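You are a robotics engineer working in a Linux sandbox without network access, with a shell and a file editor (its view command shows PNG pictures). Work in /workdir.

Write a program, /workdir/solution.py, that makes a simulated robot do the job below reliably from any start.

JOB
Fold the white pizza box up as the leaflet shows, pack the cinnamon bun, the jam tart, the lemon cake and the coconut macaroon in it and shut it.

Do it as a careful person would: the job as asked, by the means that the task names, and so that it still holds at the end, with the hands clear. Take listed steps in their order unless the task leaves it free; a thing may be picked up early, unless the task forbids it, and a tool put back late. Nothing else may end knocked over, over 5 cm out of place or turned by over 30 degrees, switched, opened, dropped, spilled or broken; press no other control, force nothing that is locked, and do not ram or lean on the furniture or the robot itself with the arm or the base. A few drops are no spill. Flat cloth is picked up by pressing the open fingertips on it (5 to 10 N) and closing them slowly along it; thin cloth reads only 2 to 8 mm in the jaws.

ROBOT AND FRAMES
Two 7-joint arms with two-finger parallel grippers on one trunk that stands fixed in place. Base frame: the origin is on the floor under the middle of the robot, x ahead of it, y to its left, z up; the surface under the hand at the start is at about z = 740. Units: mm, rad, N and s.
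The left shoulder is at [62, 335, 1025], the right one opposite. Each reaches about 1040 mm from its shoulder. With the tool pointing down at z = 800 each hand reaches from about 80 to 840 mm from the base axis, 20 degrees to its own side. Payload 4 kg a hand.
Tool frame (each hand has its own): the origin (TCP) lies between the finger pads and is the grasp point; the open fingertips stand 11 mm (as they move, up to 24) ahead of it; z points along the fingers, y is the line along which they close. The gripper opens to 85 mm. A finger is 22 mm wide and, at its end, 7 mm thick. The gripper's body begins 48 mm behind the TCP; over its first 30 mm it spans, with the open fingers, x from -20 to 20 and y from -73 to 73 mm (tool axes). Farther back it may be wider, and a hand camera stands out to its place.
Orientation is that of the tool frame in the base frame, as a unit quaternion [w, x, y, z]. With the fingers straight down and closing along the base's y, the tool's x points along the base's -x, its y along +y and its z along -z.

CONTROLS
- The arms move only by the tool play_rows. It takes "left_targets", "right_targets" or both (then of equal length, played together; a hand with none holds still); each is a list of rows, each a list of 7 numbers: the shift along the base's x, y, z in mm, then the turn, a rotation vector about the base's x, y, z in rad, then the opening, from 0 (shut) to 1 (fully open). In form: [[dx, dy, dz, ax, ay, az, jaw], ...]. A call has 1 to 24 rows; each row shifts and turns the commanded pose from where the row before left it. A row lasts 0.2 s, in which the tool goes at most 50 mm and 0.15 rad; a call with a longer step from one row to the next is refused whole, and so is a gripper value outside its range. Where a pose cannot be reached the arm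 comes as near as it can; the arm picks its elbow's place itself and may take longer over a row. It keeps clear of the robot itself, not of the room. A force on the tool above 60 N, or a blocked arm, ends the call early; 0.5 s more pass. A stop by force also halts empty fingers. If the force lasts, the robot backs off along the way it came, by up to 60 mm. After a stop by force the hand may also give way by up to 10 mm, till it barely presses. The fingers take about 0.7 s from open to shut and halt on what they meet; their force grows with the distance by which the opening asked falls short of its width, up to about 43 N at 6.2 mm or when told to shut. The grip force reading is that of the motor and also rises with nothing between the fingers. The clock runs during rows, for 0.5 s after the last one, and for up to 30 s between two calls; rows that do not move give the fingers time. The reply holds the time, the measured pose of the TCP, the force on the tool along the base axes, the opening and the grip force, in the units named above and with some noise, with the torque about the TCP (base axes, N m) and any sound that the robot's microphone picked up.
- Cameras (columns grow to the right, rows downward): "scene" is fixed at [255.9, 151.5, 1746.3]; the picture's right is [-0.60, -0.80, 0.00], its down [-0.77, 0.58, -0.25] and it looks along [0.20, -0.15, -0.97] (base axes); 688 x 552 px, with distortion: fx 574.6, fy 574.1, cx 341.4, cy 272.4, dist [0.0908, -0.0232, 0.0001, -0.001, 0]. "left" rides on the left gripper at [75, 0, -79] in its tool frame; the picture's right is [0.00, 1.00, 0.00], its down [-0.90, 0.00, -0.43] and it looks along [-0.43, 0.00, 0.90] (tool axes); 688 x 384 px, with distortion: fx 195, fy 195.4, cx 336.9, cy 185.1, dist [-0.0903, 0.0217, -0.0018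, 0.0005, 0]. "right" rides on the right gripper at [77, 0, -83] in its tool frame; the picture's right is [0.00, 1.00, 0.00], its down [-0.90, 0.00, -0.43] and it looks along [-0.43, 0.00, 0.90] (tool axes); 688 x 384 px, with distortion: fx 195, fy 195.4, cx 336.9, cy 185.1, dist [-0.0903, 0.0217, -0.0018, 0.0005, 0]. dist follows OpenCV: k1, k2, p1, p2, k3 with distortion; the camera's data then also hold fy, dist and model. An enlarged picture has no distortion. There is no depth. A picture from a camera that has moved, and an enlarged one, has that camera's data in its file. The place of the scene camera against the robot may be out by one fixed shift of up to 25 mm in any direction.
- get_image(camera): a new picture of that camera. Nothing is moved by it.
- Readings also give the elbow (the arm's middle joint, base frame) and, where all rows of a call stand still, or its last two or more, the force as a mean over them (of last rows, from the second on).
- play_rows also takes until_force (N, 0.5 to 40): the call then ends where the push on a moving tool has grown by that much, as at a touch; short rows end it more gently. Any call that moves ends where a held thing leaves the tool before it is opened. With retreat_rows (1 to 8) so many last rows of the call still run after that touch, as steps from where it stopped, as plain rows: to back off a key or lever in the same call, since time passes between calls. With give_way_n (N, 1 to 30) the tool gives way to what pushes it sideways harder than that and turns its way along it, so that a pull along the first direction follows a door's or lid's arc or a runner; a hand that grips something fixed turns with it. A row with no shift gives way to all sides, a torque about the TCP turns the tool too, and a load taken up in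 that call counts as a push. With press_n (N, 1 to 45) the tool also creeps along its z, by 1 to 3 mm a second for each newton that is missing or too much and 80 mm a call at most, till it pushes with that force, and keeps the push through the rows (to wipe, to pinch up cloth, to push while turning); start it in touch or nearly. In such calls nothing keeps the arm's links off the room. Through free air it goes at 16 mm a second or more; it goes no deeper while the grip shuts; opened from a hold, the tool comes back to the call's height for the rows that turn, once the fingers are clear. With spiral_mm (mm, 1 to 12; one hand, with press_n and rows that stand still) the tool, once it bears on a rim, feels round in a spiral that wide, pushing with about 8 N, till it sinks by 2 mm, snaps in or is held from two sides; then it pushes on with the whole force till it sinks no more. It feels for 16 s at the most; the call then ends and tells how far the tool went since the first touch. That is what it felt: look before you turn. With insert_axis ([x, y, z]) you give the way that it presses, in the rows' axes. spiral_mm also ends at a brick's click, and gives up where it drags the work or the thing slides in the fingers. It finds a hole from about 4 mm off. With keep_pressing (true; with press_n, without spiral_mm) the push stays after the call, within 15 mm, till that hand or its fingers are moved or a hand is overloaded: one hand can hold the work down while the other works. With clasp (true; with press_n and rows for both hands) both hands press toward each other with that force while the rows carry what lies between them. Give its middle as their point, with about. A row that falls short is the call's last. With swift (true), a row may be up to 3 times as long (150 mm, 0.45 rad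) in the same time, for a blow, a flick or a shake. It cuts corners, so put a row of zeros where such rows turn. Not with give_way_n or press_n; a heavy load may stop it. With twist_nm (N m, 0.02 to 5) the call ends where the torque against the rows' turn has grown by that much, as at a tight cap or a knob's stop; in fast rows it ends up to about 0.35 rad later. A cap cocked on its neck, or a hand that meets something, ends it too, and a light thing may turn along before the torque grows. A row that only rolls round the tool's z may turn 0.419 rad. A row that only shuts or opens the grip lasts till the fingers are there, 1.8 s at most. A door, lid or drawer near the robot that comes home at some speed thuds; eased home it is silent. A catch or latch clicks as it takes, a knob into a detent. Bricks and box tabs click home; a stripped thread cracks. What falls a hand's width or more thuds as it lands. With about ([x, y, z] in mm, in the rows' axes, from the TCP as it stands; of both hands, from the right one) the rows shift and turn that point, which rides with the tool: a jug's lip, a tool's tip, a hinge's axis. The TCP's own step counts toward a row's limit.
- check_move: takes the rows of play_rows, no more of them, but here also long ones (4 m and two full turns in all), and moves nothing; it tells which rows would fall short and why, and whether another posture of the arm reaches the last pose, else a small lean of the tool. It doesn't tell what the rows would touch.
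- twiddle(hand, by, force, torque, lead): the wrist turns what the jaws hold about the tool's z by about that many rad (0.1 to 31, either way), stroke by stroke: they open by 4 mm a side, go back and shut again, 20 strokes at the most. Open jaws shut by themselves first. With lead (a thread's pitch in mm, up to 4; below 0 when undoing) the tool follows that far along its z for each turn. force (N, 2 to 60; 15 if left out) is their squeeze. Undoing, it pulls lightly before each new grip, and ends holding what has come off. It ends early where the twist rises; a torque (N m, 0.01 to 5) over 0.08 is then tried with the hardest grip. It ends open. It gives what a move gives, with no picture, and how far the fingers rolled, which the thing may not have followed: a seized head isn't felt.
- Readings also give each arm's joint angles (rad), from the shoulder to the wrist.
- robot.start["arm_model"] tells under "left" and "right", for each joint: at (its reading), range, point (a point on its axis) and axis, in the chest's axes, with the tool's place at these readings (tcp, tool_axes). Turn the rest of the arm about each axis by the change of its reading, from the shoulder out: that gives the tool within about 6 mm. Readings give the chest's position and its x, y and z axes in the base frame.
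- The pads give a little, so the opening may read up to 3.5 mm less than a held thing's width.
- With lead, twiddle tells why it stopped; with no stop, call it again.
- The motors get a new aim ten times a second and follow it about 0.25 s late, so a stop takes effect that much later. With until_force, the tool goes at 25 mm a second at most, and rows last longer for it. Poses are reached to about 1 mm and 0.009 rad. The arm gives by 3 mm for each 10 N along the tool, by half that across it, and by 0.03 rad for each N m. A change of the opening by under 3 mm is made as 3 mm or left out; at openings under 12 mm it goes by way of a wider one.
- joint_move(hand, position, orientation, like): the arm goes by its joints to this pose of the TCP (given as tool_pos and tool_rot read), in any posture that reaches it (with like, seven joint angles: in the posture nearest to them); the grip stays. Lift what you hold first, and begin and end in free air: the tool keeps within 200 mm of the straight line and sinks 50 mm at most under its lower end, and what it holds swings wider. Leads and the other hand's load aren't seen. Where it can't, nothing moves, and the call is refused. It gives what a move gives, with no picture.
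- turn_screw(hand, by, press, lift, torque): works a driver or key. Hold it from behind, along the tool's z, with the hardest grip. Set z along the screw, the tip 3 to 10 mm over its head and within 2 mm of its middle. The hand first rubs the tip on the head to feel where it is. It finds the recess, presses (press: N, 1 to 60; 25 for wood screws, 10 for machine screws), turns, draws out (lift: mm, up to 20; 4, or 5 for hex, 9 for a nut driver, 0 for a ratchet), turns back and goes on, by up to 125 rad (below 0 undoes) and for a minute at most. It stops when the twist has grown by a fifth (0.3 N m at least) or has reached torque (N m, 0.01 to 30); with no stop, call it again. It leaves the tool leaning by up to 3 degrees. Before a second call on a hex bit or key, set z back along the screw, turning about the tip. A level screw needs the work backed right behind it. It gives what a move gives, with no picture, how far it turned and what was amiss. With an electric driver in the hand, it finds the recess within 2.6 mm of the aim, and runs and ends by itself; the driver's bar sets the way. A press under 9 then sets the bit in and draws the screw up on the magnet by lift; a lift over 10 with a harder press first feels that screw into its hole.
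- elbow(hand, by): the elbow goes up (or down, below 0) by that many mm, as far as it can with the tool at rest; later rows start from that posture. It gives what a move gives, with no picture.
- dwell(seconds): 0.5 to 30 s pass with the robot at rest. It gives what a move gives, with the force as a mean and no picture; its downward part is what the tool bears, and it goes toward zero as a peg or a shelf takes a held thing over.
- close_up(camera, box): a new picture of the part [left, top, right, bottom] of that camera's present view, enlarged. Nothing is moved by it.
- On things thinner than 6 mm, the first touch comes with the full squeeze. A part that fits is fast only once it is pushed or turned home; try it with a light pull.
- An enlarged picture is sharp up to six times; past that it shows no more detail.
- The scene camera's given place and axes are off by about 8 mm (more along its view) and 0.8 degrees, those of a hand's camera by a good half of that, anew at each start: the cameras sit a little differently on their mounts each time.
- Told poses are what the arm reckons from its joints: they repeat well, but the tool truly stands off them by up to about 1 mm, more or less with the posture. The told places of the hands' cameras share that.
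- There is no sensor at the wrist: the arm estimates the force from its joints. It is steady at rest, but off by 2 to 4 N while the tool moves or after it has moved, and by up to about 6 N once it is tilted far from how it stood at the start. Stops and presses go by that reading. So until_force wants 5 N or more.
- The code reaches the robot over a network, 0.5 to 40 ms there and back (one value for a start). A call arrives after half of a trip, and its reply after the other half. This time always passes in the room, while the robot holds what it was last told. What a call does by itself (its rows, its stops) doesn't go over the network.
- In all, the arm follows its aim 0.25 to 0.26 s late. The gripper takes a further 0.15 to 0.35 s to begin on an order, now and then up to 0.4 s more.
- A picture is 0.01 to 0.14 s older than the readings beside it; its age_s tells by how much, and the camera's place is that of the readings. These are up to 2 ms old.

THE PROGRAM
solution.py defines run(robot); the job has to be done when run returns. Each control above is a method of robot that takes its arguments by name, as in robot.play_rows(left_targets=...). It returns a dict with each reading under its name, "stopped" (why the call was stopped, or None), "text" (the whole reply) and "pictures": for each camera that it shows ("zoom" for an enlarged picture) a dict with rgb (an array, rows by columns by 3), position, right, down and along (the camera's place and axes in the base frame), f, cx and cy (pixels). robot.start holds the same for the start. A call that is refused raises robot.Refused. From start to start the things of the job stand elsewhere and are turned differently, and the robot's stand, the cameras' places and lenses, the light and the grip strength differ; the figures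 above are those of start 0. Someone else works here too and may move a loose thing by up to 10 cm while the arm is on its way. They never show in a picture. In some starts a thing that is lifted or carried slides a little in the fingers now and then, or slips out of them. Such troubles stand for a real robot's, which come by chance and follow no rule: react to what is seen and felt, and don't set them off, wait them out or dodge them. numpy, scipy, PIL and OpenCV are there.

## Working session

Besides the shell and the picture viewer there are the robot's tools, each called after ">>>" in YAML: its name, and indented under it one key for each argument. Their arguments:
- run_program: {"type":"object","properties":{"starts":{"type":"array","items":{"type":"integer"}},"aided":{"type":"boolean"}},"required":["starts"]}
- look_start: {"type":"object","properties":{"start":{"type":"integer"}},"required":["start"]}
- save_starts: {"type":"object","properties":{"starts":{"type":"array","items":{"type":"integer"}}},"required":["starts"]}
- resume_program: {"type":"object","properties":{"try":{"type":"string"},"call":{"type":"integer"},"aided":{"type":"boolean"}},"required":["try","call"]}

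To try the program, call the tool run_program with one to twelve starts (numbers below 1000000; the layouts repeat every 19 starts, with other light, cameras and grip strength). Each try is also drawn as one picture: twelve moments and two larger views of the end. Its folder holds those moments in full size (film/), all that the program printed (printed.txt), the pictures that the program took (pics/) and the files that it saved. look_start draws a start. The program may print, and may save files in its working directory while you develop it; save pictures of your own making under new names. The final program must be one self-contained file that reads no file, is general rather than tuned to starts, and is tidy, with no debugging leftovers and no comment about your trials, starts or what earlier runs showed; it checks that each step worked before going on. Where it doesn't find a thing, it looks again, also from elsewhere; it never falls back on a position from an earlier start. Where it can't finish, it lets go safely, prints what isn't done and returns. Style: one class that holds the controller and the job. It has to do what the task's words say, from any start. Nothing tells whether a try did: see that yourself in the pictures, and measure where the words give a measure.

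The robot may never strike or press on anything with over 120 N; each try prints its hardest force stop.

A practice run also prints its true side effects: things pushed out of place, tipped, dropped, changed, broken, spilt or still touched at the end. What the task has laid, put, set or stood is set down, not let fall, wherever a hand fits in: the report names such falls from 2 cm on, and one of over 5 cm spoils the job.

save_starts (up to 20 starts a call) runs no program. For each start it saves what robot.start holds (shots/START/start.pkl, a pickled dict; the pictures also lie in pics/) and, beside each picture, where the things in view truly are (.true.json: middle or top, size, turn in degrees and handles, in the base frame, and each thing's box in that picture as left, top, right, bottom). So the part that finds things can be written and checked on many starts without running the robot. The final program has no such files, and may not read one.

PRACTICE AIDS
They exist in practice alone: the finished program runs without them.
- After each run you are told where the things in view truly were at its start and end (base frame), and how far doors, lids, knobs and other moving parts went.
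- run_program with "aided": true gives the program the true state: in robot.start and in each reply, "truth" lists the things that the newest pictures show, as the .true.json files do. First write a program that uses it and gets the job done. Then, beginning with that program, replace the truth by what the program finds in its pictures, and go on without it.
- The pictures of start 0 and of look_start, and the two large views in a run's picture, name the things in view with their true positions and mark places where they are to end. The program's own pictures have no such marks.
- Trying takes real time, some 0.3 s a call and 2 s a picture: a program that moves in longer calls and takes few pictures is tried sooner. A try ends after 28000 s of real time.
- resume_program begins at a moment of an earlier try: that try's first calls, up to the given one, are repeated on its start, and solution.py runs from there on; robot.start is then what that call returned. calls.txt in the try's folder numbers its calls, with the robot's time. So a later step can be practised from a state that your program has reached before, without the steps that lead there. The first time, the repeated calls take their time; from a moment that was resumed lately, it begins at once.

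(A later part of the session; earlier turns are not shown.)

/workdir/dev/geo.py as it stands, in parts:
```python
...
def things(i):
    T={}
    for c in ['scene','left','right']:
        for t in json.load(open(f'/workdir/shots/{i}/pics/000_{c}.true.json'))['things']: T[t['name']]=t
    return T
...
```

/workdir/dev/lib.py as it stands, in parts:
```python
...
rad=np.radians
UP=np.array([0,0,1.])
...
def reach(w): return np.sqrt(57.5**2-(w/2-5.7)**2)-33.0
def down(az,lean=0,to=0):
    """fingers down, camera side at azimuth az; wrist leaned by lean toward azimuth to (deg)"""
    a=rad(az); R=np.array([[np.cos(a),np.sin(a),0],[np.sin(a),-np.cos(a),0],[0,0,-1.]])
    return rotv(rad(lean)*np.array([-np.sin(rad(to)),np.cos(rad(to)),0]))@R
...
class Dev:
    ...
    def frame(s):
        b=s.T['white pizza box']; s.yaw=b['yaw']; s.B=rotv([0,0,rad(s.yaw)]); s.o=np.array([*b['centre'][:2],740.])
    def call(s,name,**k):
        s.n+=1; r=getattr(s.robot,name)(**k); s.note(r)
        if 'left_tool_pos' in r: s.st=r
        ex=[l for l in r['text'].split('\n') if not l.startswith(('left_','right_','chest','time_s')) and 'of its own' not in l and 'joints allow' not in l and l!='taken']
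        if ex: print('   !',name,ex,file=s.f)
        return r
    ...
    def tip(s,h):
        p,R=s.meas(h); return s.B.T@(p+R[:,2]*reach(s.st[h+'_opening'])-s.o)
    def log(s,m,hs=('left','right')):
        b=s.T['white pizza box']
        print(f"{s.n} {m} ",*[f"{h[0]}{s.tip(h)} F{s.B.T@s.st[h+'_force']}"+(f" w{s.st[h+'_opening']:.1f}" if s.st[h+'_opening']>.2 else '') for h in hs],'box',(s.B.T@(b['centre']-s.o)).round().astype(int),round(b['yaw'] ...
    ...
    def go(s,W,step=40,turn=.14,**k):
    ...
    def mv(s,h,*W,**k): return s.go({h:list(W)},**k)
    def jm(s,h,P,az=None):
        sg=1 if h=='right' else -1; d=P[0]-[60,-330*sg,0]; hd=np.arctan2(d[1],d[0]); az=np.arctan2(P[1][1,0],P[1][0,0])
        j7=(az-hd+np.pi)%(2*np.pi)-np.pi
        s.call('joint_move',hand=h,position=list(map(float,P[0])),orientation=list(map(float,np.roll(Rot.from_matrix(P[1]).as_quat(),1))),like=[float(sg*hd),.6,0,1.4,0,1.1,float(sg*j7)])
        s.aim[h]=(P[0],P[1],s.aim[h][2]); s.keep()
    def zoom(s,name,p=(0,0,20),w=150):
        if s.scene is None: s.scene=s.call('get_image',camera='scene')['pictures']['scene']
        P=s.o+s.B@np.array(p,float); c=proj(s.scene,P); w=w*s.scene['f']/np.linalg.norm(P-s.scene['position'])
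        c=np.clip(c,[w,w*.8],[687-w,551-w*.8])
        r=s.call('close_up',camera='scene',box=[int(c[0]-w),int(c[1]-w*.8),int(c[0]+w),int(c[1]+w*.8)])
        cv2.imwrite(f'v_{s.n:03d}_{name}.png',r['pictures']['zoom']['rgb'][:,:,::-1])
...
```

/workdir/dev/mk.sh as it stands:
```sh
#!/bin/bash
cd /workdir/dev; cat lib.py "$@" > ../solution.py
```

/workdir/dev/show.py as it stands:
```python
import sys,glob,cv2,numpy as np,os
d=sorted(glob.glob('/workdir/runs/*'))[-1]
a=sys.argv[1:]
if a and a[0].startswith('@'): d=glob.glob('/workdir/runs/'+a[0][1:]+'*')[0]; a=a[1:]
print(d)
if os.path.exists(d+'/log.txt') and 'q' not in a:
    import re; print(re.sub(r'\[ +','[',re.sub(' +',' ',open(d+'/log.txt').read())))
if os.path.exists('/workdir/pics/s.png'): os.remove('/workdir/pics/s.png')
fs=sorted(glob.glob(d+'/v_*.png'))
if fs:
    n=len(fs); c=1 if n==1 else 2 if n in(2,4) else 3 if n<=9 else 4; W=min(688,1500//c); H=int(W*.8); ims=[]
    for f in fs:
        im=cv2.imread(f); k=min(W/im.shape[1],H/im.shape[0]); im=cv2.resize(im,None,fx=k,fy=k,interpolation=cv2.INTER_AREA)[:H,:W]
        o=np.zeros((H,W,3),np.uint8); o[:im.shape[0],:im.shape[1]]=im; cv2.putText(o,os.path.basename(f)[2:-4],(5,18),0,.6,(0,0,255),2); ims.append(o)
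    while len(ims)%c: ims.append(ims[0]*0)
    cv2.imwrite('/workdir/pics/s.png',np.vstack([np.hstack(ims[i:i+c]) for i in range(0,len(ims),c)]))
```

View /workdir/start0/pics/000_scene.png

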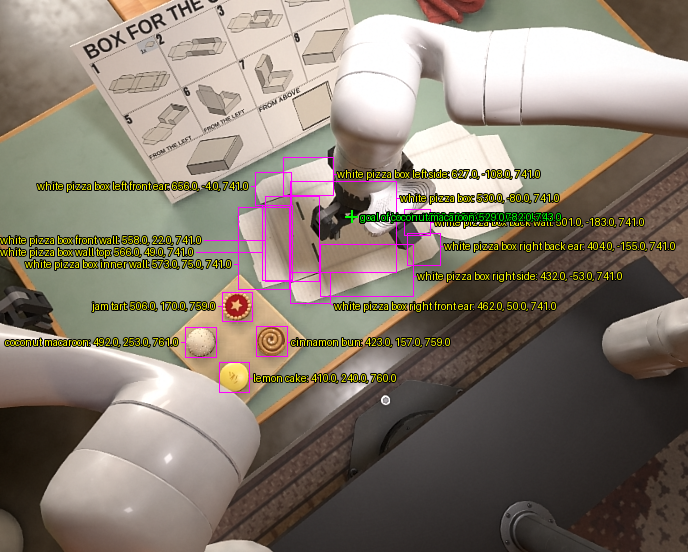

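```bash
cd /workdir; python3 dev/show.py; ls pics; python3 - <<'E'
import sys; sys.path.insert(0,'dev')
from geo import *
T=things(10)
for n,t in T.items(): print(t)
for i in range(19):
    T=things(i); b=T['white pizza box']; l=T.get('pizza box leaflet',{}); c=T['small cake board']
    print(i,b['centre'][:2],b['yaw'],'leaf',l.get('centre'),l.get('yaw'),'board',c['centre'][:2],c['yaw'])
E
```

```text
/workdir/runs/016_start10
4 hold l[0.4 -21.4 5.5] F[0.7 -4.9 22.9] r[99.6 119.8 193.9] F[-0.4 1.4 1. ] w85.3 box [0 0 1] 0 0 
8 push l[-0.1 -21.7 5.3] F[-6.1 -0.3 34. ] r[128.5 20.5 -0. ] F[13.7 -0.8 2.5] box [-1 -1 1] 0 0 
 a-0.0 true-0.0 r46.5 N13.7 T-2.5
 a2.6 true2.9 r45.9 N14.0 T1.0
 a7.0 true6.9 r46.0 N12.4 T1.3
 a11.2 true10.6 r46.0 N14.7 T2.1
 a15.3 true14.4 r45.7 N13.5 T2.7
 a23.9 true22.8 r45.9 N12.1 T3.6
 a33.5 true31.6 r45.5 N14.6 T4.7
 a41.2 true39.0 r45.8 N13.4 T5.1
16 rel box [-2 -1 1] 1 0 RS14
21 push l[2. -21.1 5.5] F[6.7 0.5 33.3] r[-86.6 46.3 1.1] F[-13.9 -0.1 2.1] w72.0 box [2 0 1] -1 0 RS14
 a-1.3 true0.0 r45.1 N13.9 T-2.4
 ! play_rows ['stopped in row 2 (right hand): the held thing left the tool; the commanded pose is now the measured one']
 a-0.8 true0.3 r44.0 N-0.2 T-0.5
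23 rel box [3 -1 1] -2 0 RS14
 ! play_rows ['left hand out of reach, approached as far as the arm can: row 5 (row 5: joint 4 at its end (1 is at the shoulder); short by 30.0 mm and 0.0 rad)']
 ! play_rows ['left hand out of reach, approached as far as the arm can: row 6 (row 6: joint 4 at its end (1 is at the shoulder); short by 6.0 mm and 0.0 rad)']
33 push l[-2.9 128. 52.5] F[-1.2 -0.7 -0.8] r[-102.9 227.4 -0.3] F[-5.4 0.1 4.9] box [6 -2 2] -3 0 RS14
 a-0.7 true0.0 r25.3 N5.3 T-5.0
 a-1.4 true-0.0 r17.3 N2.5 T-1.2
35 rel box [8 -3 2] -4 0 RS14
 ! play_rows ['left hand out of reach, approached as far as the arm can: row 7 (row 7: joint 4 at its end (1 is at the shoulder); short by 8.0 mm and 0.017 rad)']
40 push l[-10.9 146.3 5.9] F[-7.1 4.3 18.2] r[48.3 247.9 6.6] F[-0.7 2.4 1.6] w69.8 box [-4 -2 2] 3 0 RS14
 a21.5 true0.0 r12.0 N-0.0 T-1.7
41 rel box [-4 -2 2] 3 0 RS14
 ! play_rows ['left hand out of reach, approached as far as the arm can: row 5 (row 5: joint 4 at its end (1 is at the shoulder); short by 6.0 mm and 0.017 rad)']

b.png
g.png
l.png
m0.png
m12.png
m16.png
m4.png
m8.png
rect.png
s.png
{'name': 'white pizza box', 'centre': [452.0, -223.0, 741.0], 'size': [153.0, 163.0, 3.0], 'yaw': -167.0, 'tilt': 0, 'foot_top_z': [740.0, 743.0], 'box': [220, 27, 356, 162]}
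{'name': 'cinnamon bun', 'centre': [360.0, 138.0, 759.0], 'size': [51.0, 51.0, 21.0], 'yaw': -54.0, 'tilt': 0, 'foot_top_z': [749.0, 770.0], 'box': [536, -4, 594, 52]}
{'name': 'white pizza box inside', 'top': [452.0, -224.0, 743.0], 'size': [126.0, 126.0], 'yaw': -167.0}
{'name': 'jam tart', 'centre': [410.0, 70.0, 759.0], 'size': [50.0, 50.0, 20.0], 'yaw': 26.0, 'tilt': 0, 'foot_top_z': [749.0, 768.0], 'box': [478, 49, 521, 91]}
{'name': 'lemon cake', 'centre': [428.0, 187.0, 760.0], 'size': [48.0, 48.0, 22.0], 'yaw': 106.0, 'tilt': 0, 'foot_top_z': [749.0, 771.0], 'box': [547, 66, 598, 105]}
{'name': 'coconut macaroon', 'centre': [477.0, 120.0, 761.0], 'size': [47.0, 47.0, 25.0], 'yaw': -174.0, 'tilt': 0, 'foot_top_z': [749.0, 774.0], 'box': [495, 104, 533, 137]}
{'name': 'white pizza box left side', 'centre': [551.0, -200.0, 741.0], 'moves': 'turns', 'axis': [0.22, -0.97, 0.0], 'pivot': [527.0, -205.0, 741.0], 'now': -0.0, 'shut_open': [90.0, 0.0], 'box': [263, 138, 360, 186]}
{'name': 'white pizza box left front ear', 'centre': [526.0, -95.0, 741.0], 'handles': [[512.0, -75.0, 741.0]], 'moves': 'turns', 'axis': [0.97, 0.22, 0.0], 'pivot': [534.0, -124.0, 741.0], 'now': -0.0, 'shut_open': [90.0, 0.0], 'box': [355, 132, 394, 166]}
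{'name': 'white pizza box front wall', 'centre': [428.0, -119.0, 741.0], 'moves': 'turns', 'axis': [0.97, 0.22, 0.0], 'pivot': [434.0, -143.0, 741.0], 'now': -0.0, 'shut_open': [90.0, 0.0], 'box': [334, 16, 387, 139]}
{'name': 'white pizza box wall top', 'centre': [422.0, -92.0, 741.0], 'moves': 'turns', 'axis': [0.97, 0.22, 0.0], 'pivot': [423.0, -95.0, 741.0], 'now': -0.0, 'shut_open': [90.0, 0.0], 'box': [371, 19, 391, 129]}
{'name': 'white pizza box inner wall', 'centre': [416.0, -65.0, 741.0], 'handles': [[412.0, -49.0, 741.0]], 'moves': 'turns', 'axis': [0.97, 0.22, 0.0], 'pivot': [421.0, -89.0, 741.0], 'now': 0.0, 'shut_open': [90.0, 0.0], 'box': [375, 12, 421, 129]}
{'name': 'white pizza box left back ear', 'centre': [574.0, -303.0, 741.0], 'handles': [[569.0, -326.0, 741.0]], 'moves': 'turns', 'axis': [-0.97, -0.22, 0.0], 'pivot': [569.0, -276.0, 741.0], 'now': 0.0, 'shut_open': [90.0, 0.0], 'box': [235, 163, 273, 189]}
{'name': 'white pizza box back wall', 'centre': [476.0, -326.0, 741.0], 'moves': 'turns', 'axis': [-0.97, -0.22, 0.0], 'pivot': [470.0, -302.0, 741.0], 'now': -0.0, 'shut_open': [90.0, 0.0], 'box': [189, 61, 264, 169]}
{'name': 'pizza box leaflet', 'centre': [764.0, -247.0, 873.0], 'size': [420.0, 193.0, 265.0], 'yaw': -89.0, 'tilt': 0, 'foot_top_z': [740.0, 1005.0], 'box': [134, 216, 429, 419]}
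{'name': 'small cake board', 'centre': [419.0, 129.0, 744.0], 'size': [170.0, 170.0, 9.0], 'yaw': 126.0, 'tilt': 0, 'foot_top_z': [740.0, 749.0], 'box': [449, -43, 612, 156]}
{'name': 'white pizza box right side', 'centre': [353.0, -245.0, 741.0], 'moves': 'turns', 'axis': [-0.22, 0.97, 0.0], 'pivot': [377.0, -240.0, 741.0], 'now': -0.0, 'shut_open': [90.0, 0.0], 'box': [207, -17, 332, 62]}Traceback (most recent call last):
  File "<stdin>", line 6, in <module>
KeyError: 'small cake board'
```

View /workdir/pics/l.png

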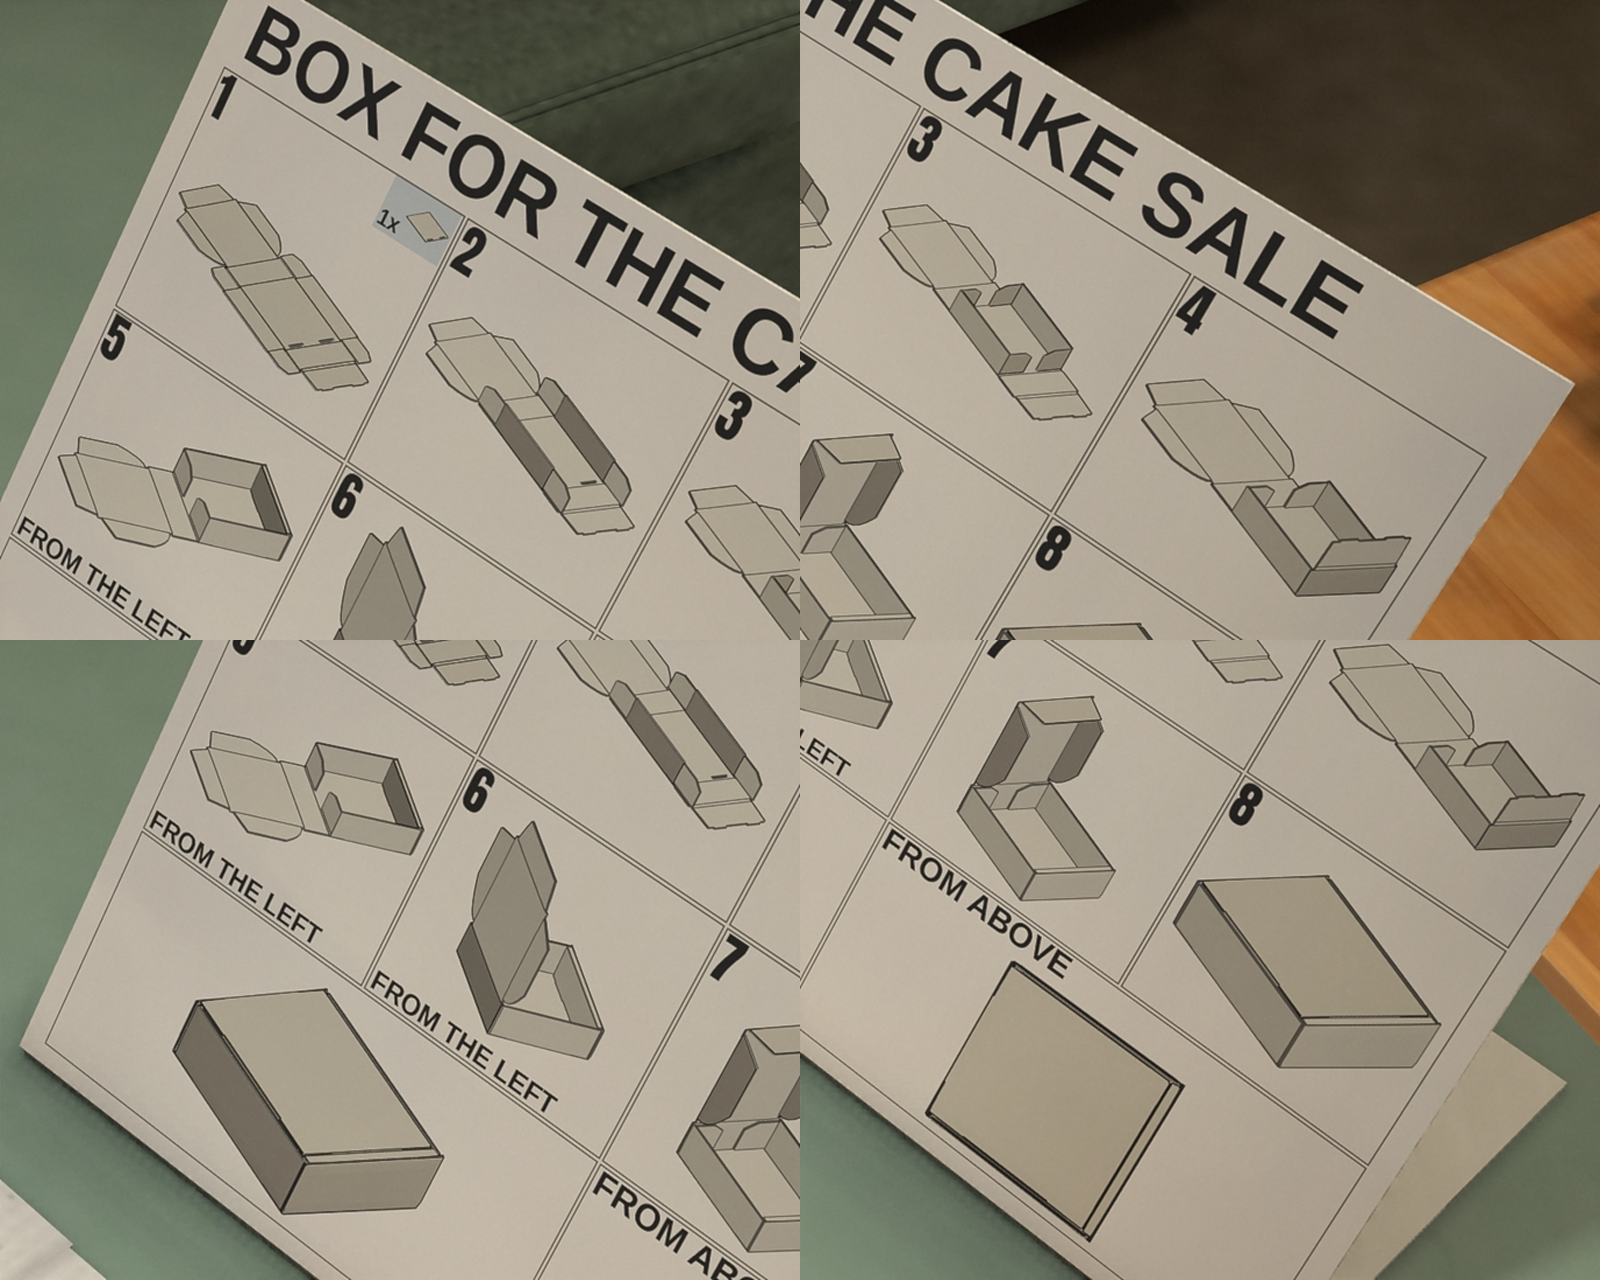

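```bash
cd /workdir; python3 - <<'E'
import sys; sys.path.insert(0,'dev')
from geo import *
S={}
for i in range(19):
    T=things(i); b=T.get('white pizza box',{}); l=T.get('pizza box leaflet',{}); c=T.get('small cake board',{})
    print(i,b.get('centre'),b.get('yaw'),'leaf',l.get('centre'),l.get('yaw'),'board',c.get('centre'),c.get('yaw'))
    for n,t in T.items():
        if 'shut_open' in t: S[n]=(t['shut_open'],'handles' in t)
        elif 'box' not in n: S[n]=t.get('size')
for n in S: print(n,S[n])
E
```

```text
0 [530.0, -80.0, 741.0] 164.0 leaf None None board None None
1 [404.0, -196.0, 741.0] -173.0 leaf None None board [544.0, 79.0, 744.0] -172.0
2 [507.0, -249.0, 741.0] -168.0 leaf [779.0, -236.0, 873.0] -96.0 board [489.0, 166.0, 744.0] 165.0
3 [499.0, -278.0, 741.0] 177.0 leaf [730.0, -207.0, 873.0] -94.0 board [446.0, 164.0, 744.0] 67.0
4 [498.0, -174.0, 741.0] -167.0 leaf None None board [567.0, 147.0, 744.0] -55.0
5 [417.0, -92.0, 741.0] 160.0 leaf None None board [408.0, 333.0, 744.0] -152.0
6 [588.0, -57.0, 741.0] 166.0 leaf None None board [533.0, 295.0, 744.0] -167.0
7 [369.0, -206.0, 741.0] -146.0 leaf [729.0, -183.0, 873.0] -93.0 board [369.0, 153.0, 744.0] 82.0
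8 [619.0, -272.0, 741.0] 158.0 leaf None None board [527.0, 85.0, 744.0] -132.0
9 [399.0, -257.0, 741.0] 161.0 leaf [739.0, -200.0, 873.0] -97.0 board [423.0, 98.0, 744.0] -111.0
10 [452.0, -223.0, 741.0] -167.0 leaf [764.0, -247.0, 873.0] -89.0 board [419.0, 129.0, 744.0] 126.0
11 [561.0, -197.0, 741.0] -146.0 leaf None None board None None
12 [518.0, -2.0, 741.0] -166.0 leaf None None board [621.0, 281.0, 744.0] 69.0
13 [550.0, -164.0, 741.0] -172.0 leaf None None board [426.0, 227.0, 744.0] 154.0
14 [611.0, -271.0, 741.0] -155.0 leaf None None board [508.0, 114.0, 744.0] 15.0
15 [619.0, -294.0, 742.0] -160.0 leaf None None board [491.0, 31.0, 744.0] -90.0
16 [328.0, -187.0, 741.0] -154.0 leaf None None board [367.0, 141.0, 744.0] -65.0
17 [426.0, -72.0, 741.0] 155.0 leaf None None board None None
18 [382.0, -202.0, 741.0] 11.0 leaf [757.0, -156.0, 873.0] -78.0 board [450.0, 252.0, 744.0] -47.0
cinnamon bun [51.0, 51.0, 21.0]
jam tart [50.0, 50.0, 20.0]
lemon cake [48.0, 48.0, 22.0]
coconut macaroon [47.0, 47.0, 25.0]
white pizza box right side ([90.0, 0.0], False)
white pizza box right front ear ([90.0, 0.0], True)
white pizza box front wall ([90.0, 0.0], False)
white pizza box right back ear ([90.0, 0.0], True)
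white pizza box wall top ([90.0, 0.0], False)
white pizza box back wall ([90.0, 0.0], False)
white pizza box inner wall ([90.0, 0.0], True)
white pizza box left side ([90.0, 0.0], False)
white pizza box left front ear ([90.0, 0.0], True)
white pizza box left back ear ([90.0, 0.0], True)
small cake board [170.0, 170.0, 9.0]
white pizza box left lid wing ([90.0, 0.0], True)
white pizza box lid ([90.0, 0.0], False)
white pizza box right lid wing ([90.0, 0.0], True)
white pizza box lid flap ([90.0, 0.0], True)
small red t-shirt None
```

```bash
cd /workdir; python3 - <<'E'
import cv2,numpy as np,pickle
ims=[cv2.resize(cv2.imread(f'shots/{i}/pics/000_scene.png'),None,fx=.7,fy=.7,interpolation=cv2.INTER_AREA) for i in (12,4,5)]
cv2.imwrite('pics/s.png',np.hstack(ims))
s=pickle.load(open('shots/12/start.pkl','rb')); print(s['arm_model']['left']['range']); print(s.keys())
E
```

```text
[[-3.05433, 3.05433], [-2.19911, 2.19911], [-3.05433, 3.05433], [0.03491, 2.53073], [-3.05433, 3.05433], [-2.04204, 2.04204], [-3.05433, 3.05433]]
dict_keys(['stopped', 'text', 'time_s', 'left_tool_pos', 'left_tool_rot', 'left_force', 'left_ft_torque', 'left_opening', 'left_finger_force', 'left_joint angles', 'left_elbow', 'right_tool_pos', 'right_tool_rot', 'right_force', 'right_ft_torque', 'right_opening', 'right_finger_force', 'right_joint angles', 'right_elbow', 'chest position', 'chest axes', 'pictures', 'arm_model'])
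```

View /workdir/pics/s.png

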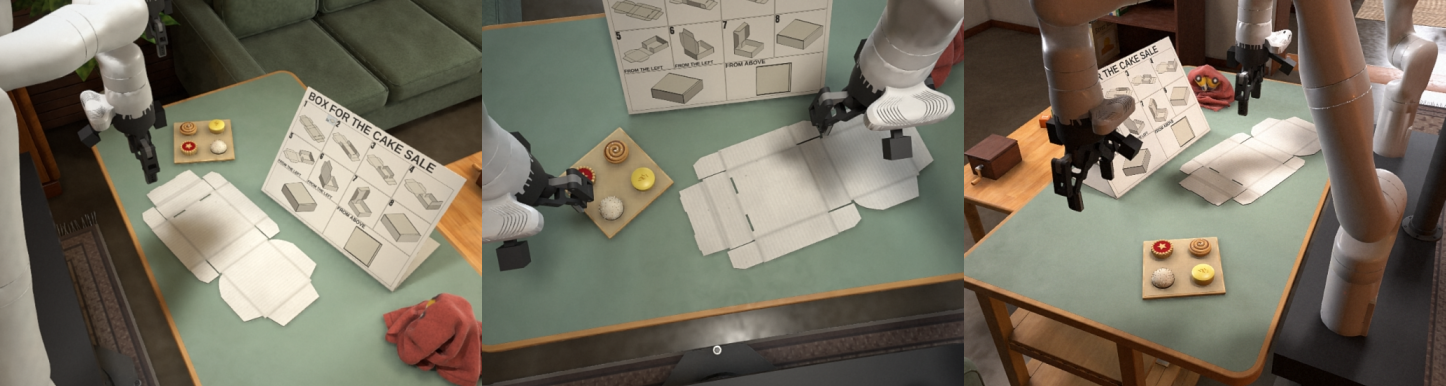

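```bash
cd /workdir/dev; cat > ops2.py <<'E'
def unit(az): return np.array([np.cos(rad(az)),np.sin(rad(az)),0])
class Ops(Dev):
    def give(s,h,f,at=None):
        f=s.B@np.array(f,float); e=(s.aim[h][0] if at is None else at)-[60,335 if h=='left' else -335,0]; e[2]=0; e/=np.linalg.norm(e)
        return .8*f*[1,1,0]+.22*f[2]*e+(.62*f[2]+.22*(f@e))*UP
    def Pf(s,h,p,R,w=0,off=(0,0,0),f=(0,0,0)):
        P=s.P(p,R,w,off); return (P[0]+s.give(h,f,P[0]),P[1],P[2])
    def force(s,h): return -s.B.T@np.array(s.st[h+'_force'])
    def trim(s,F,g=1):
        s.go({h:[(s.aim[h][0]+g*s.give(h,np.array(f)-s.force(h)),*s.aim[h][1:])] for h,f in F.items()},step=5)
    def rise(s,h,z=110):
        p,R,w=s.aim[h]; p=p.copy(); p[2]=max(p[2],764+z); return (p,R,w)
    def hold(s,h,xy,R,f=30):
        s.mv(h,s.rise(h,85),s.P((*xy,85),R),s.P((*xy,12),R))
        s.H=(h,(*xy,3+8*abs(R[2,0])+5.5*abs(R[2,1])),R); s.brace((0,0,-f)); s.trim({h:(0,0,-f)})
    def brace(s,f):
        h,p,R=s.H; s.mv(h,s.Pf(h,p,R,f=f),step=6)
    def unhold(s,z=100):
        h,p,R=s.H; p=s.tip(h); R=s.B.T@s.aim[h][1]; s.mv(h,s.P(p,R),s.P(p+[0,0,5],R),s.P(p+[0,0,z],R),step=30)
    def lift(s,h,hinge,az,L,cam,N,key,hf=35,top=36,st=(3.5,6)):
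        n=unit(az); R=down(cam); sg=np.sign(R[:,1]@n); off=np.array((0,-5.5*sg,0)); hg=np.array([*hinge,0])
        P=lambda x,z,f=(0,0,0):s.Pf(h,hg+n*x+UP*z,R,0,off,f)
        H=s.H[0]
        s.mv(h,s.rise(h,80),P(L+6,80),P(L+6,8))
        s.mv(h,P(L+6,0,-4*UP),P(L,0,-4*UP),P(L,0,-4*UP-n*N*.6),step=4)
        for _ in range(2): s.trim({h:-n*N-3*UP,H:n*N*.5-hf*UP})
        s.log('push'); o=''
        for i in range(14):
            q=s.tip(h)+R@off-hg; x,z=q@n,q[2]; a=np.arctan2(z,x); u=n*np.cos(a)+UP*np.sin(a); t=UP*np.cos(a)-n*np.sin(a); f=s.force(h)
            o+=f' | {np.degrees(a):.0f}/{s.ang.get(key):.0f} r{np.hypot(x,z):.1f} N{-f@u:.0f} T{f@t:.1f}'
            if -f@u<N*.3 or a>rad(top): break
            d=s.give(h,-u*(N+f@u))*.7+s.B@(t*(st[0] if a<.25 else st[1]))
            s.mv(h,(s.aim[h][0]+d,*s.aim[h][1:]),step=3.1)
        print(o,file=s.f)
        s.go({h:[P(x,z),P(L+14,z)],H:[(s.aim[H][0]+s.give(H,-n*N*.5+UP*(hf-25)),*s.aim[H][1:])]},step=15); s.log('rel',[])
    def arc(s,h,hinge,az,L,R,angles,T=5):
        n=unit(az); hg=np.array([*hinge,1.5]); W=[]
        pts=np.array([(x,y*k,-z) for x in(-8,8) for k in(1,-1) for y,z in((5.5,0),(11,6.5),(12.5,11))])@R.T
        for a in rad(angles):
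            u=n*np.cos(a)+UP*np.sin(a); m=n*np.sin(a)-UP*np.cos(a)
            if a<rad(95):
                c=L*u+1.5*m; p=c+12.5*n; p[2]=max(c[2]-15,0); f=-n*T
            else:
                p=(L-8)*u+1.5*m; k=pts[np.argmin(pts@m)]; p=p-n*(k@n)-UP*k[2]; f=-m*T
            W.append(s.Pf(h,hg+p,R,f=f))
        return W
    def bend(s,h,hinge,az,L,R,top,t=6,T=5):
        n=unit(az); hg=np.array([*hinge,1.5])
        W=s.arc(h,hinge,az,L,R,[15,30,45,60,75,90,*np.linspace(105,top,5)],T)
        s.mv(h,s.P(hg+n*(L+19)+UP*2,R),s.P(hg+n*(L+14),R),*W,step=15); s.log('bent',[h]); s.call('dwell',seconds=t); s.log('held',[h])
        s.mv(h,*s.arc(h,hinge,az,L,R,np.linspace(top,.6*top-15,5),0),step=20); s.mv(h,s.rise(h,80)); s.log('rel',[])
    def ear(s,h,sx,sy,R,top=145,t=4):
        hg=np.array([sx*77,sy*78.2,8])
        def E(a,r=40):
            a=rad(a); u=np.array([-sx*np.sin(a),sy*np.cos(a),0]); n=np.array([sx*np.cos(a),sy*np.sin(a),0])
            nx,ny=abs(n@R[:,0]),abs(n@R[:,1])
            return hg+u*r+n*(1.5+max(11*nx+5.5*ny,7*nx+22*ny))
        s.mv(h,s.rise(h,75),s.P(E(-15)+70*UP,R),s.P(E(-15)+10*UP,R))
        W=[s.P(E(a),R) for a in np.linspace(-15,top,13)]
        s.mv(h,*W,step=20); s.log('ear',[h]); s.call('dwell',seconds=t)
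        s.mv(h,*W[:-8:-1],s.P(E(62)+70*UP,R),step=25); s.log('rel',[])
E
cat > e1.py <<'E'
def run(robot):
    s=Ops(robot); A,B='left','right'
    s.jm(B,s.P((100,120,180),down(90))); s.jm(A,s.P((0,-80,180),down(-90,14,-90)))
    s.hold(A,(0,-35),down(-90,14,-90)); s.log('hold')
    for sx,k in((1,'RS'),(-1,'LS')):
        s.lift(B,(sx*76.45,-5),90-90*sx,49.3,90,14,k); s.frame()
        s.bend(B,(sx*76.45,55),90-90*sx,49.3,down(90),143); s.frame()
    s.zoom('sides')
    for sx in(-1,1): s.ear(B,sx,1,down(90))
    s.zoom('ears')
E
./mk.sh ops2.py e1.py
```

```text
(no output)
```

>>> run_program:
  starts: [12]
  aided: true

```text
start 12: the program ran to its end; ended at 99 s after 47 calls; force stops 0; side effects: cake box is still touched; picture: runs/017_start12/film.png
truly, at the start (base frame, mm): white pizza box middle [518.0, -2.0, 741.0], turned -166.0 degrees; cinnamon bun middle [597.0, 335.0, 759.0], turned -111.0 degrees; white pizza box inside top [518.0, -4.0, 743.0], turned -166.0 degrees; jam tart middle [567.0, 257.0, 759.0], turned -31.0 degrees; lemon cake middle [675.0, 305.0, 760.0], turned 49.0 degrees; coconut macaroon middle [645.0, 227.0, 761.0], turned 129.0 degrees; small cake board middle [621.0, 281.0, 744.0], turned 69.0 degrees; white pizza box right side middle [420.0, -28.0, 741.0], turned to -0.0 degrees (shut 90.0, open 0.0); white pizza box right back ear middle [446.0, -130.0, 741.0], turned to 0.0 degrees (shut 90.0, open 0.0); white pizza box right front ear middle [393.0, 77.0, 741.0], turned to -0.0 degrees (shut 90.0, open 0.0); white pizza box back wall middle [544.0, -105.0, 741.0], turned to -0.0 degrees (shut 90.0, open 0.0); white pizza box front wall middle [491.0, 100.0, 741.0], turned to -0.0 degrees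 (shut 90.0, open 0.0); white pizza box right lid wing middle [482.0, -229.0, 741.0], turned to 0.0 degrees (shut 90.0, open 0.0); white pizza box wall top middle [484.0, 127.0, 741.0], turned to -0.0 degrees (shut 90.0, open 0.0); white pizza box inner wall middle [478.0, 154.0, 741.0], turned to 0.0 degrees (shut 90.0, open 0.0); white pizza box left front ear middle [589.0, 127.0, 741.0], turned to -0.0 degrees (shut 90.0, open 0.0)
truly, at the end (base frame, mm): white pizza box middle [522.0, 6.0, 741.0], turned -162.0 degrees; cinnamon bun middle [597.0, 335.0, 759.0], turned -111.0 degrees; white pizza box inside top [523.0, 4.0, 743.0], turned -162.0 degrees; jam tart middle [567.0, 257.0, 759.0], turned -31.0 degrees; lemon cake middle [675.0, 305.0, 760.0], turned 49.0 degrees; coconut macaroon middle [645.0, 227.0, 761.0], turned 129.0 degrees; white pizza box front wall middle [490.0, 107.0, 742.0], turned to 0.2 degrees (shut 90.0, open 0.0); white pizza box right back ear middle [495.0, -88.0, 771.0], turned to 84.4 degrees (shut 90.0, open 0.0); white pizza box right side middle [445.0, -19.0, 766.0], turned to 79.0 degrees (shut 90.0, open 0.0); white pizza box left side middle [599.0, 30.0, 766.0], turned to 80.8 degrees (shut 90.0, open 0.0); white pizza box wall top middle [481.0, 133.0, 742.0], turned to -0.0 degrees (shut 90.0, open 0.0); white pizza box right front ear middle [412.0, 83.0, 765.0], turned to -1.0 degrees (shut 90.0, open 0.0); white pizza box left front ear middle [566.0, 133.0, 766.0], turned to -0.8 degrees (shut 90.0, open 0.0); white pizza box back wall middle [555.0, -96.0, 742.0], turned to 0.0 degrees (shut 90.0, open 0.0); white pizza box inner wall middle [473.0, 160.0, 742.0], turned to -0.0 degrees (shut 90.0, open 0.0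); white pizza box left back ear middle [599.0, -57.0, 770.0], turned to 79.8 degrees (shut 90.0, open 0.0)
truly, parts that move: white pizza box right side turns from 90 (shut) to 0 (open) degrees: -0 at the start, -0 to 136.5 on the way, 79 at the end; white pizza box right back ear turns from 90 (shut) to 0 (open) degrees: 0 at the start, -4.1 to 145.9 on the way, 84.4 at the end; white pizza box right front ear turns from 90 (shut) to 0 (open) degrees: -0 at the start, -4.1 to -0 on the way, -1 at the end; white pizza box back wall turns from 90 (shut) to 0 (open) degrees: -0 at the start, -0 to -0 on the way, 0 at the end; white pizza box front wall turns from 90 (shut) to 0 (open) degrees: -0 at the start, -0 to 0.2 on the way, 0.2 at the end; white pizza box right lid wing turns from 90 (shut) to 0 (open) degrees: 0 at the start, 0 to 0 on the way, 0 at the end; white pizza box wall top turns from 90 (shut) to 0 (open) degrees: -0 at the start, -0 to -0 on the way, -0 at the end; white pizza box inner wall turns from 90 (shut) to 0 (open) degrees: 0 at the start, 0 to 0 on the way, -0 at the end
```

```bash
cd /workdir; python3 dev/show.py
```

```text
/workdir/runs/017_start12
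5 hold l[2.2 -36.2 4.8] F[1. 0.3 30.2] r[100.2 119.8 193.3] F[1.5 0.3 -0.4] w85.1 box [0 0 1] 0 0 
9 push l[1.9 -36.3 5. ] F[-7.9 1.5 33.8] r[130.1 -5.6 -0. ] F[14.1 -0.8 2.5] box [0 0 1] 0 0 
 | -0/0 r48.1 N14 T-2.5 | 3/3 r48.1 N13 T1.1 | 8/7 r48.1 N13 T2.3 | 11/10 r48.2 N12 T4.5 | 16/15 r47.9 N12 T6.6 | 23/22 r47.6 N13 T5.8 | 31/31 r47.6 N12 T6.0 | 41/40 r47.5 N13 T6.1
17 rel box [0 0 1] 0 0 RS15
18 bent r[48.2 54.1 29.5] F[2.1 -0.1 6.1] box [-3 -1 1] 3 0 RS136 RFE-2 RBE-2
19 held r[47.6 54. 28.8] F[1.5 -0.7 5.7] box [-3 -1 1] 3 0 RS136 RFE-4 RBE-4
21 rel box [-3 -1 1] 3 0 RS80 RFE-1 RBE-1
25 push l[2.7 -36.9 5. ] F[6.2 -0.2 35.2] r[-129.9 -4.2 0.4] F[-13.8 0.3 2.3] box [1 0 1] -1 0 RS80 RFE-1 RBE-1
 | 0/0 r48.0 N14 T-2.2 | 3/2 r47.8 N14 T0.7 | 6/6 r47.8 N14 T3.1 | 10/10 r47.7 N13 T4.0 | 14/13 r47.7 N13 T5.1 | 19/18 r47.6 N13 T6.1 | 27/26 r47.8 N13 T4.9 | 36/35 r47.8 N12 T5.9
33 rel box [1 0 1] -1 0 RS80 LS12 RFE-1 RBE-1
34 bent r[-50.6 55.3 29.5] F[-3.3 0.3 5. ] box [2 0 1] -1 0 RS80 LS137 RFE-1 LFE-3 RBE-1 LBE-3
35 held r[-49.6 55.2 28.8] F[-2.6 0.3 4.8] box [2 0 1] -1 0 RS80 LS138 RFE-1 LFE-7 RBE-1 LBE-7
37 rel box [2 0 1] -1 0 RS80 LS81 RFE-1 LFE-1 RBE-1 LBE-1
40 ear r[-35.3 59.1 8.8] F[1.2 4.1 4.9] box [0 0 1] 0 0 RS80 LS93 RFE-1 LFE-1 RBE-1 LBE138
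42 rel box [0 0 1] 0 0 RS80 LS81 RFE-1 LFE-1 LBE80
44 ear r[32.7 58.8 8.9] F[-0.3 4. 4.5] box [-6 -6 1] 3 0 RS94 LS81 RFE-1 LFE-1 RBE146 LBE80
46 rel box [-6 -6 1] 3 0 RS79 LS81 RFE-1 LFE-1 RBE84 LBE80
```

View /workdir/pics/s.png

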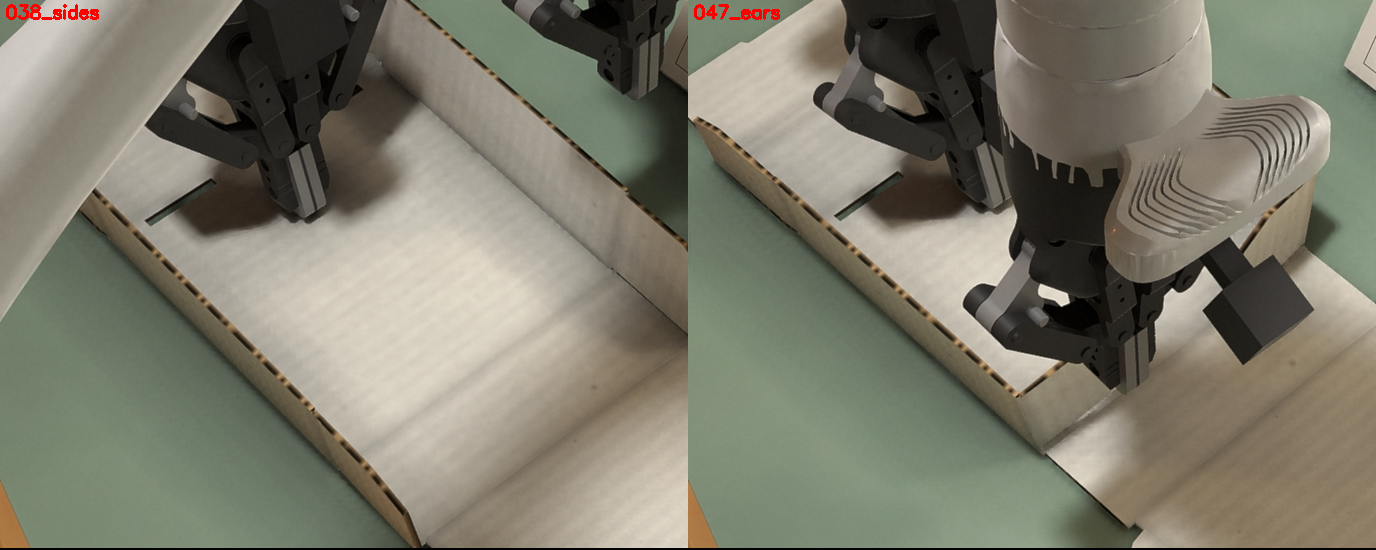

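```bash
cd /workdir/dev; cat >> ops2.py <<'E'
    def front(s,h,cam=180,w=42):
        R=down(cam); n=unit(-90); W=s.arc(h,(0,-81.7),-90,102.6,R,[13,25,37,50,63,76,88],3)
        wide=lambda P:(P[0]+s.B@n*w/2+UP*(reach(w)-reach(0)),P[1],w)
        W=[wide(P) for P in [s.P((0,-205,10),R)]*4+W]
        s.mv(h,*W,step=15); s.log('up',[h])
        Q=lambda yb,z,w=w:s.P((0,yb-w/2,z),R,w)
        s.mv(h,Q(-78,86),Q(-62,78),Q(-53,66),Q(-50,54),step=10); s.log('over',[h]); s.zoom('over',(0,-70,30),110)
        s.mv(h,Q(-50,42),Q(-42,36),Q(-42,22),step=8); s.log('down',[h])
        s.mv(h,Q(-42,7),step=8); s.log('down',[h]); s.zoom('down',(0,-70,30),110)
        for v in(34,26,18,13,8):
            s.mv(h,*[Q(-84+max(v,10)-(max(v,10)-v)/2,7,v)]*3); s.log(f'w{v} {s.st[h+"_finger_force"]}',[h])
        s.mv(h,*[s.P((0,-79,8),R,30)]*3); s.log('open',[h])
        s.mv(h,s.P((0,-79,90),R,30)); s.log('rel',[]); s.zoom('done',(0,-70,30),110)
E
cat > e1.py <<'E'
RES=('017',46)
def run(robot):
    s=Ops(robot); A,B='left','right'
    s.log('start'); s.unhold(); s.frame(); s.mv(A,s.P((60,-120,100),down(-90)))
    s.hold(B,(0,20),down(90,20,90)); s.log('hold')
    for sx in(1,-1): s.ear(A,sx,-1,down(-90)); s.frame()
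    s.lift(A,(0,-81.7),-90,102.6,180,8,'FW',hf=30,st=(6,10)); s.frame()
    s.front(A)
E
./mk.sh ops2.py e1.py
```

```text
(no output)
```

>>> resume_program:
  try: "017_start12"
  call: 46
  aided: true

```text
start 12: the program ran to its end; ended at 167 s after 39 calls; force stops 0; side effects: cake box is still touched; picture: runs/018_start12/film.png
truly, at the start (base frame, mm): white pizza box middle [518.0, -2.0, 741.0], turned -166.0 degrees; cinnamon bun middle [597.0, 335.0, 759.0], turned -111.0 degrees; white pizza box inside top [518.0, -4.0, 743.0], turned -166.0 degrees; jam tart middle [567.0, 257.0, 759.0], turned -31.0 degrees; lemon cake middle [675.0, 305.0, 760.0], turned 49.0 degrees; coconut macaroon middle [645.0, 227.0, 761.0], turned 129.0 degrees; small cake board middle [621.0, 281.0, 744.0], turned 69.0 degrees; white pizza box right side middle [420.0, -28.0, 741.0], turned to -0.0 degrees (shut 90.0, open 0.0); white pizza box right back ear middle [446.0, -130.0, 741.0], turned to 0.0 degrees (shut 90.0, open 0.0); white pizza box right front ear middle [393.0, 77.0, 741.0], turned to -0.0 degrees (shut 90.0, open 0.0); white pizza box back wall middle [544.0, -105.0, 741.0], turned to -0.0 degrees (shut 90.0, open 0.0); white pizza box front wall middle [491.0, 100.0, 741.0], turned to -0.0 degrees (shut 90.0, open 0.0); white pizza box right lid wing middle [482.0, -229.0, 741.0], turned to 0.0 degrees (shut 90.0, open 0.0); white pizza box wall top middle [484.0, 127.0, 741.0], turned to -0.0 degrees (shut 90.0, open 0.0); white pizza box inner wall middle [478.0, 154.0, 741.0], turned to 0.0 degrees (shut 90.0, open 0.0); white pizza box left front ear middle [589.0, 127.0, 741.0], turned to -0.0 degrees (shut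 90.0, open 0.0)
truly, at the end (base frame, mm): white pizza box middle [522.0, 6.0, 741.0], turned -162.0 degrees; cinnamon bun middle [597.0, 335.0, 759.0], turned -111.0 degrees; white pizza box inside top [523.0, 4.0, 743.0], turned -162.0 degrees; jam tart middle [567.0, 257.0, 759.0], turned -31.0 degrees; lemon cake middle [675.0, 305.0, 760.0], turned 49.0 degrees; coconut macaroon middle [645.0, 227.0, 761.0], turned 129.0 degrees; white pizza box right back ear middle [496.0, -88.0, 771.0], turned to 84.3 degrees (shut 90.0, open 0.0); white pizza box left back ear middle [599.0, -57.0, 770.0], turned to 79.8 degrees (shut 90.0, open 0.0); white pizza box back wall middle [555.0, -96.0, 742.0], turned to 0.0 degrees (shut 90.0, open 0.0); white pizza box right side middle [445.0, -19.0, 766.0], turned to 78.9 degrees (shut 90.0, open 0.0); white pizza box left side middle [599.0, 30.0, 766.0], turned to 81.1 degrees (shut 90.0, open 0.0); white pizza box right front ear middle [447.0, 69.0, 771.0], turned to 80.0 degrees (shut 90.0, open 0.0); white pizza box left front ear middle [546.0, 102.0, 770.0], turned to 77.5 degrees (shut 90.0, open 0.0); white pizza box front wall middle [490.0, 107.0, 742.0], turned to 0.5 degrees (shut 90.0, open 0.0); white pizza box wall top middle [481.0, 133.0, 742.0], turned to -0.4 degrees (shut 90.0, open 0.0); white pizza box inner wall middle [473.0, 160.0, 742.0], turned to -0.5 degrees (shut 90.0, open 0.0)
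truly, parts that move: white pizza box right side turns from 90 (shut) to 0 (open) degrees: -0 at the start, -0 to 136.5 on the way, 78.9 at the end; white pizza box right back ear turns from 90 (shut) to 0 (open) degrees: 0 at the start, -4.1 to 145.9 on the way, 84.3 at the end; white pizza box right front ear turns from 90 (shut) to 0 (open) degrees: -0 at the start, -4.1 to 138.9 on the way, 80 at the end; white pizza box back wall turns from 90 (shut) to 0 (open) degrees: -0 at the start, -0 to -0 on the way, 0 at the end; white pizza box front wall turns from 90 (shut) to 0 (open) degrees: -0 at the start, -0 to 12.1 on the way, 0.5 at the end; white pizza box right lid wing turns from 90 (shut) to 0 (open) degrees: 0 at the start, 0 to 0 on the way, 0 at the end; white pizza box wall top turns from 90 (shut) to 0 (open) degrees: -0 at the start, -0.4 to 10.5 on the way, -0.4 at the end; white pizza box inner wall turns from 90 (shut) to 0 (open) degrees: 0 at the start, -0.5 to 9.5 on the way, -0.5 at the end
```

```bash
cd /workdir; python3 dev/show.py
```

```text
/workdir/runs/018_start12
46 start l[-1.6 -41.3 5. ] F[-1.4 -4. 24.3] r[49.7 112.5 77.1] F[-0.1 1.9 1.2] box [-6 -6 1] 3 0 RS79 LS81 RFE-1 LFE-1 RBE84 LBE80
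51 hold l[60.3 -119.8 101. ] F[-0.9 -0.9 -2.4] r[1.1 20.3 5.7] F[-0.3 0.2 30.2] box [0 0 1] 0 0 RS79 LS81 RFE-1 LFE-1 RBE84 LBE80
53 ear l[35.1 -58.6 9.2] F[0.3 -3.3 -1.1] box [0 0 1] 0 0 RS92 LS81 RFE139 LFE-1 RBE84 LBE80
55 rel box [0 0 1] 0 0 RS79 LS81 RFE80 LFE-1 RBE84 LBE80
57 ear l[-34.1 -58.6 9. ] F[-0.2 -3.3 -1.4] box [0 0 1] 0 0 RS79 LS92 RFE80 LFE135 RBE84 LBE80
59 rel box [0 0 1] 0 0 RS79 LS81 RFE80 LFE78 RBE84 LBE80
63 push l[0.5 -189.8 -0.3] F[-0. -8.1 3.3] r[0.9 20.2 5.6] F[-0.4 3.6 28.7] box [0 0 1] 0 0 RS79 LS81 RFE80 LFE78 RBE84 LBE80
 | -0/0 r102.6 N8 T-3.3 | 2/2 r102.7 N6 T2.5 | 6/3 r102.1 N7 T2.5 | 9/5 r101.9 N7 T1.8 | 12/6 r101.6 N7 T2.7 | 16/8 r101.4 N8 T2.5 | 22/12 r100.6 N8 T1.1 | 29/0 r98.7 N1 T0.8
71 rel box [0 0 1] 0 0 RS79 LS81 RFE80 LFE78 RBE84 LBE80
72 up l[0.5 -117.8 89.1] F[-0.7 -0.9 -1.5] w41.6 box [0 0 1] 0 0 RS79 LS81 RFE80 LFE78 RBE84 LBE80
73 over l[-0.3 -70.9 54.6] F[0.4 -2.3 -0.8] w42.1 box [0 0 1] 0 0 RS79 LS81 RFE80 LFE78 RBE84 LBE80
75 down l[-0.2 -63.2 22. ] F[-1.1 1.2 0.2] w41.6 box [0 0 1] 0 0 RS79 LS81 RFE80 LFE78 RBE84 LBE80
76 down l[-0.7 -63.4 7.7] F[1.3 -0.7 -0.2] w41.6 box [0 0 1] 0 0 RS79 LS81 RFE80 LFE78 RBE84 LBE80
78 w34 0.0 l[-0.3 -67.1 7.7] F[1.1 -1. -1.8] w33.6 box [0 0 1] 0 0 RS79 LS81 RFE80 LFE78 RBE84 LBE80
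79 w26 0.1 l[-0.4 -71.3 7.2] F[1.3 0.2 -2.3] w25.5 box [0 0 1] 0 0 RS79 LS81 RFE80 LFE78 RBE84 LBE80
80 w18 0.0 l[-0.3 -75.2 7.2] F[0.3 0.2 -1.7] w17.7 box [0 0 1] 0 0 RS79 LS81 RFE80 LFE78 RBE84 LBE80
81 w13 0.0 l[-0.5 -77.6 7.8] F[-0.1 0. -2.9] w12.9 box [0 0 1] 0 0 RS79 LS81 RFE80 LFE78 RBE84 LBE80
82 w8 0.0 l[-0.3 -78.9 8. ] F[0.7 0.1 -1.4] w7.6 box [0 0 1] 0 0 RS79 LS81 RFE80 LFE78 RBE84 LBE80
83 open l[-0.2 -78.9 8.7] F[0.6 0.1 -1.5] w29.7 box [0 0 1] 0 0 RS79 LS81 RFE80 LFE78 RBE84 LBE80
84 rel box [0 0 1] 0 0 RS79 LS81 RFE80 LFE78 RBE84 LBE80
```

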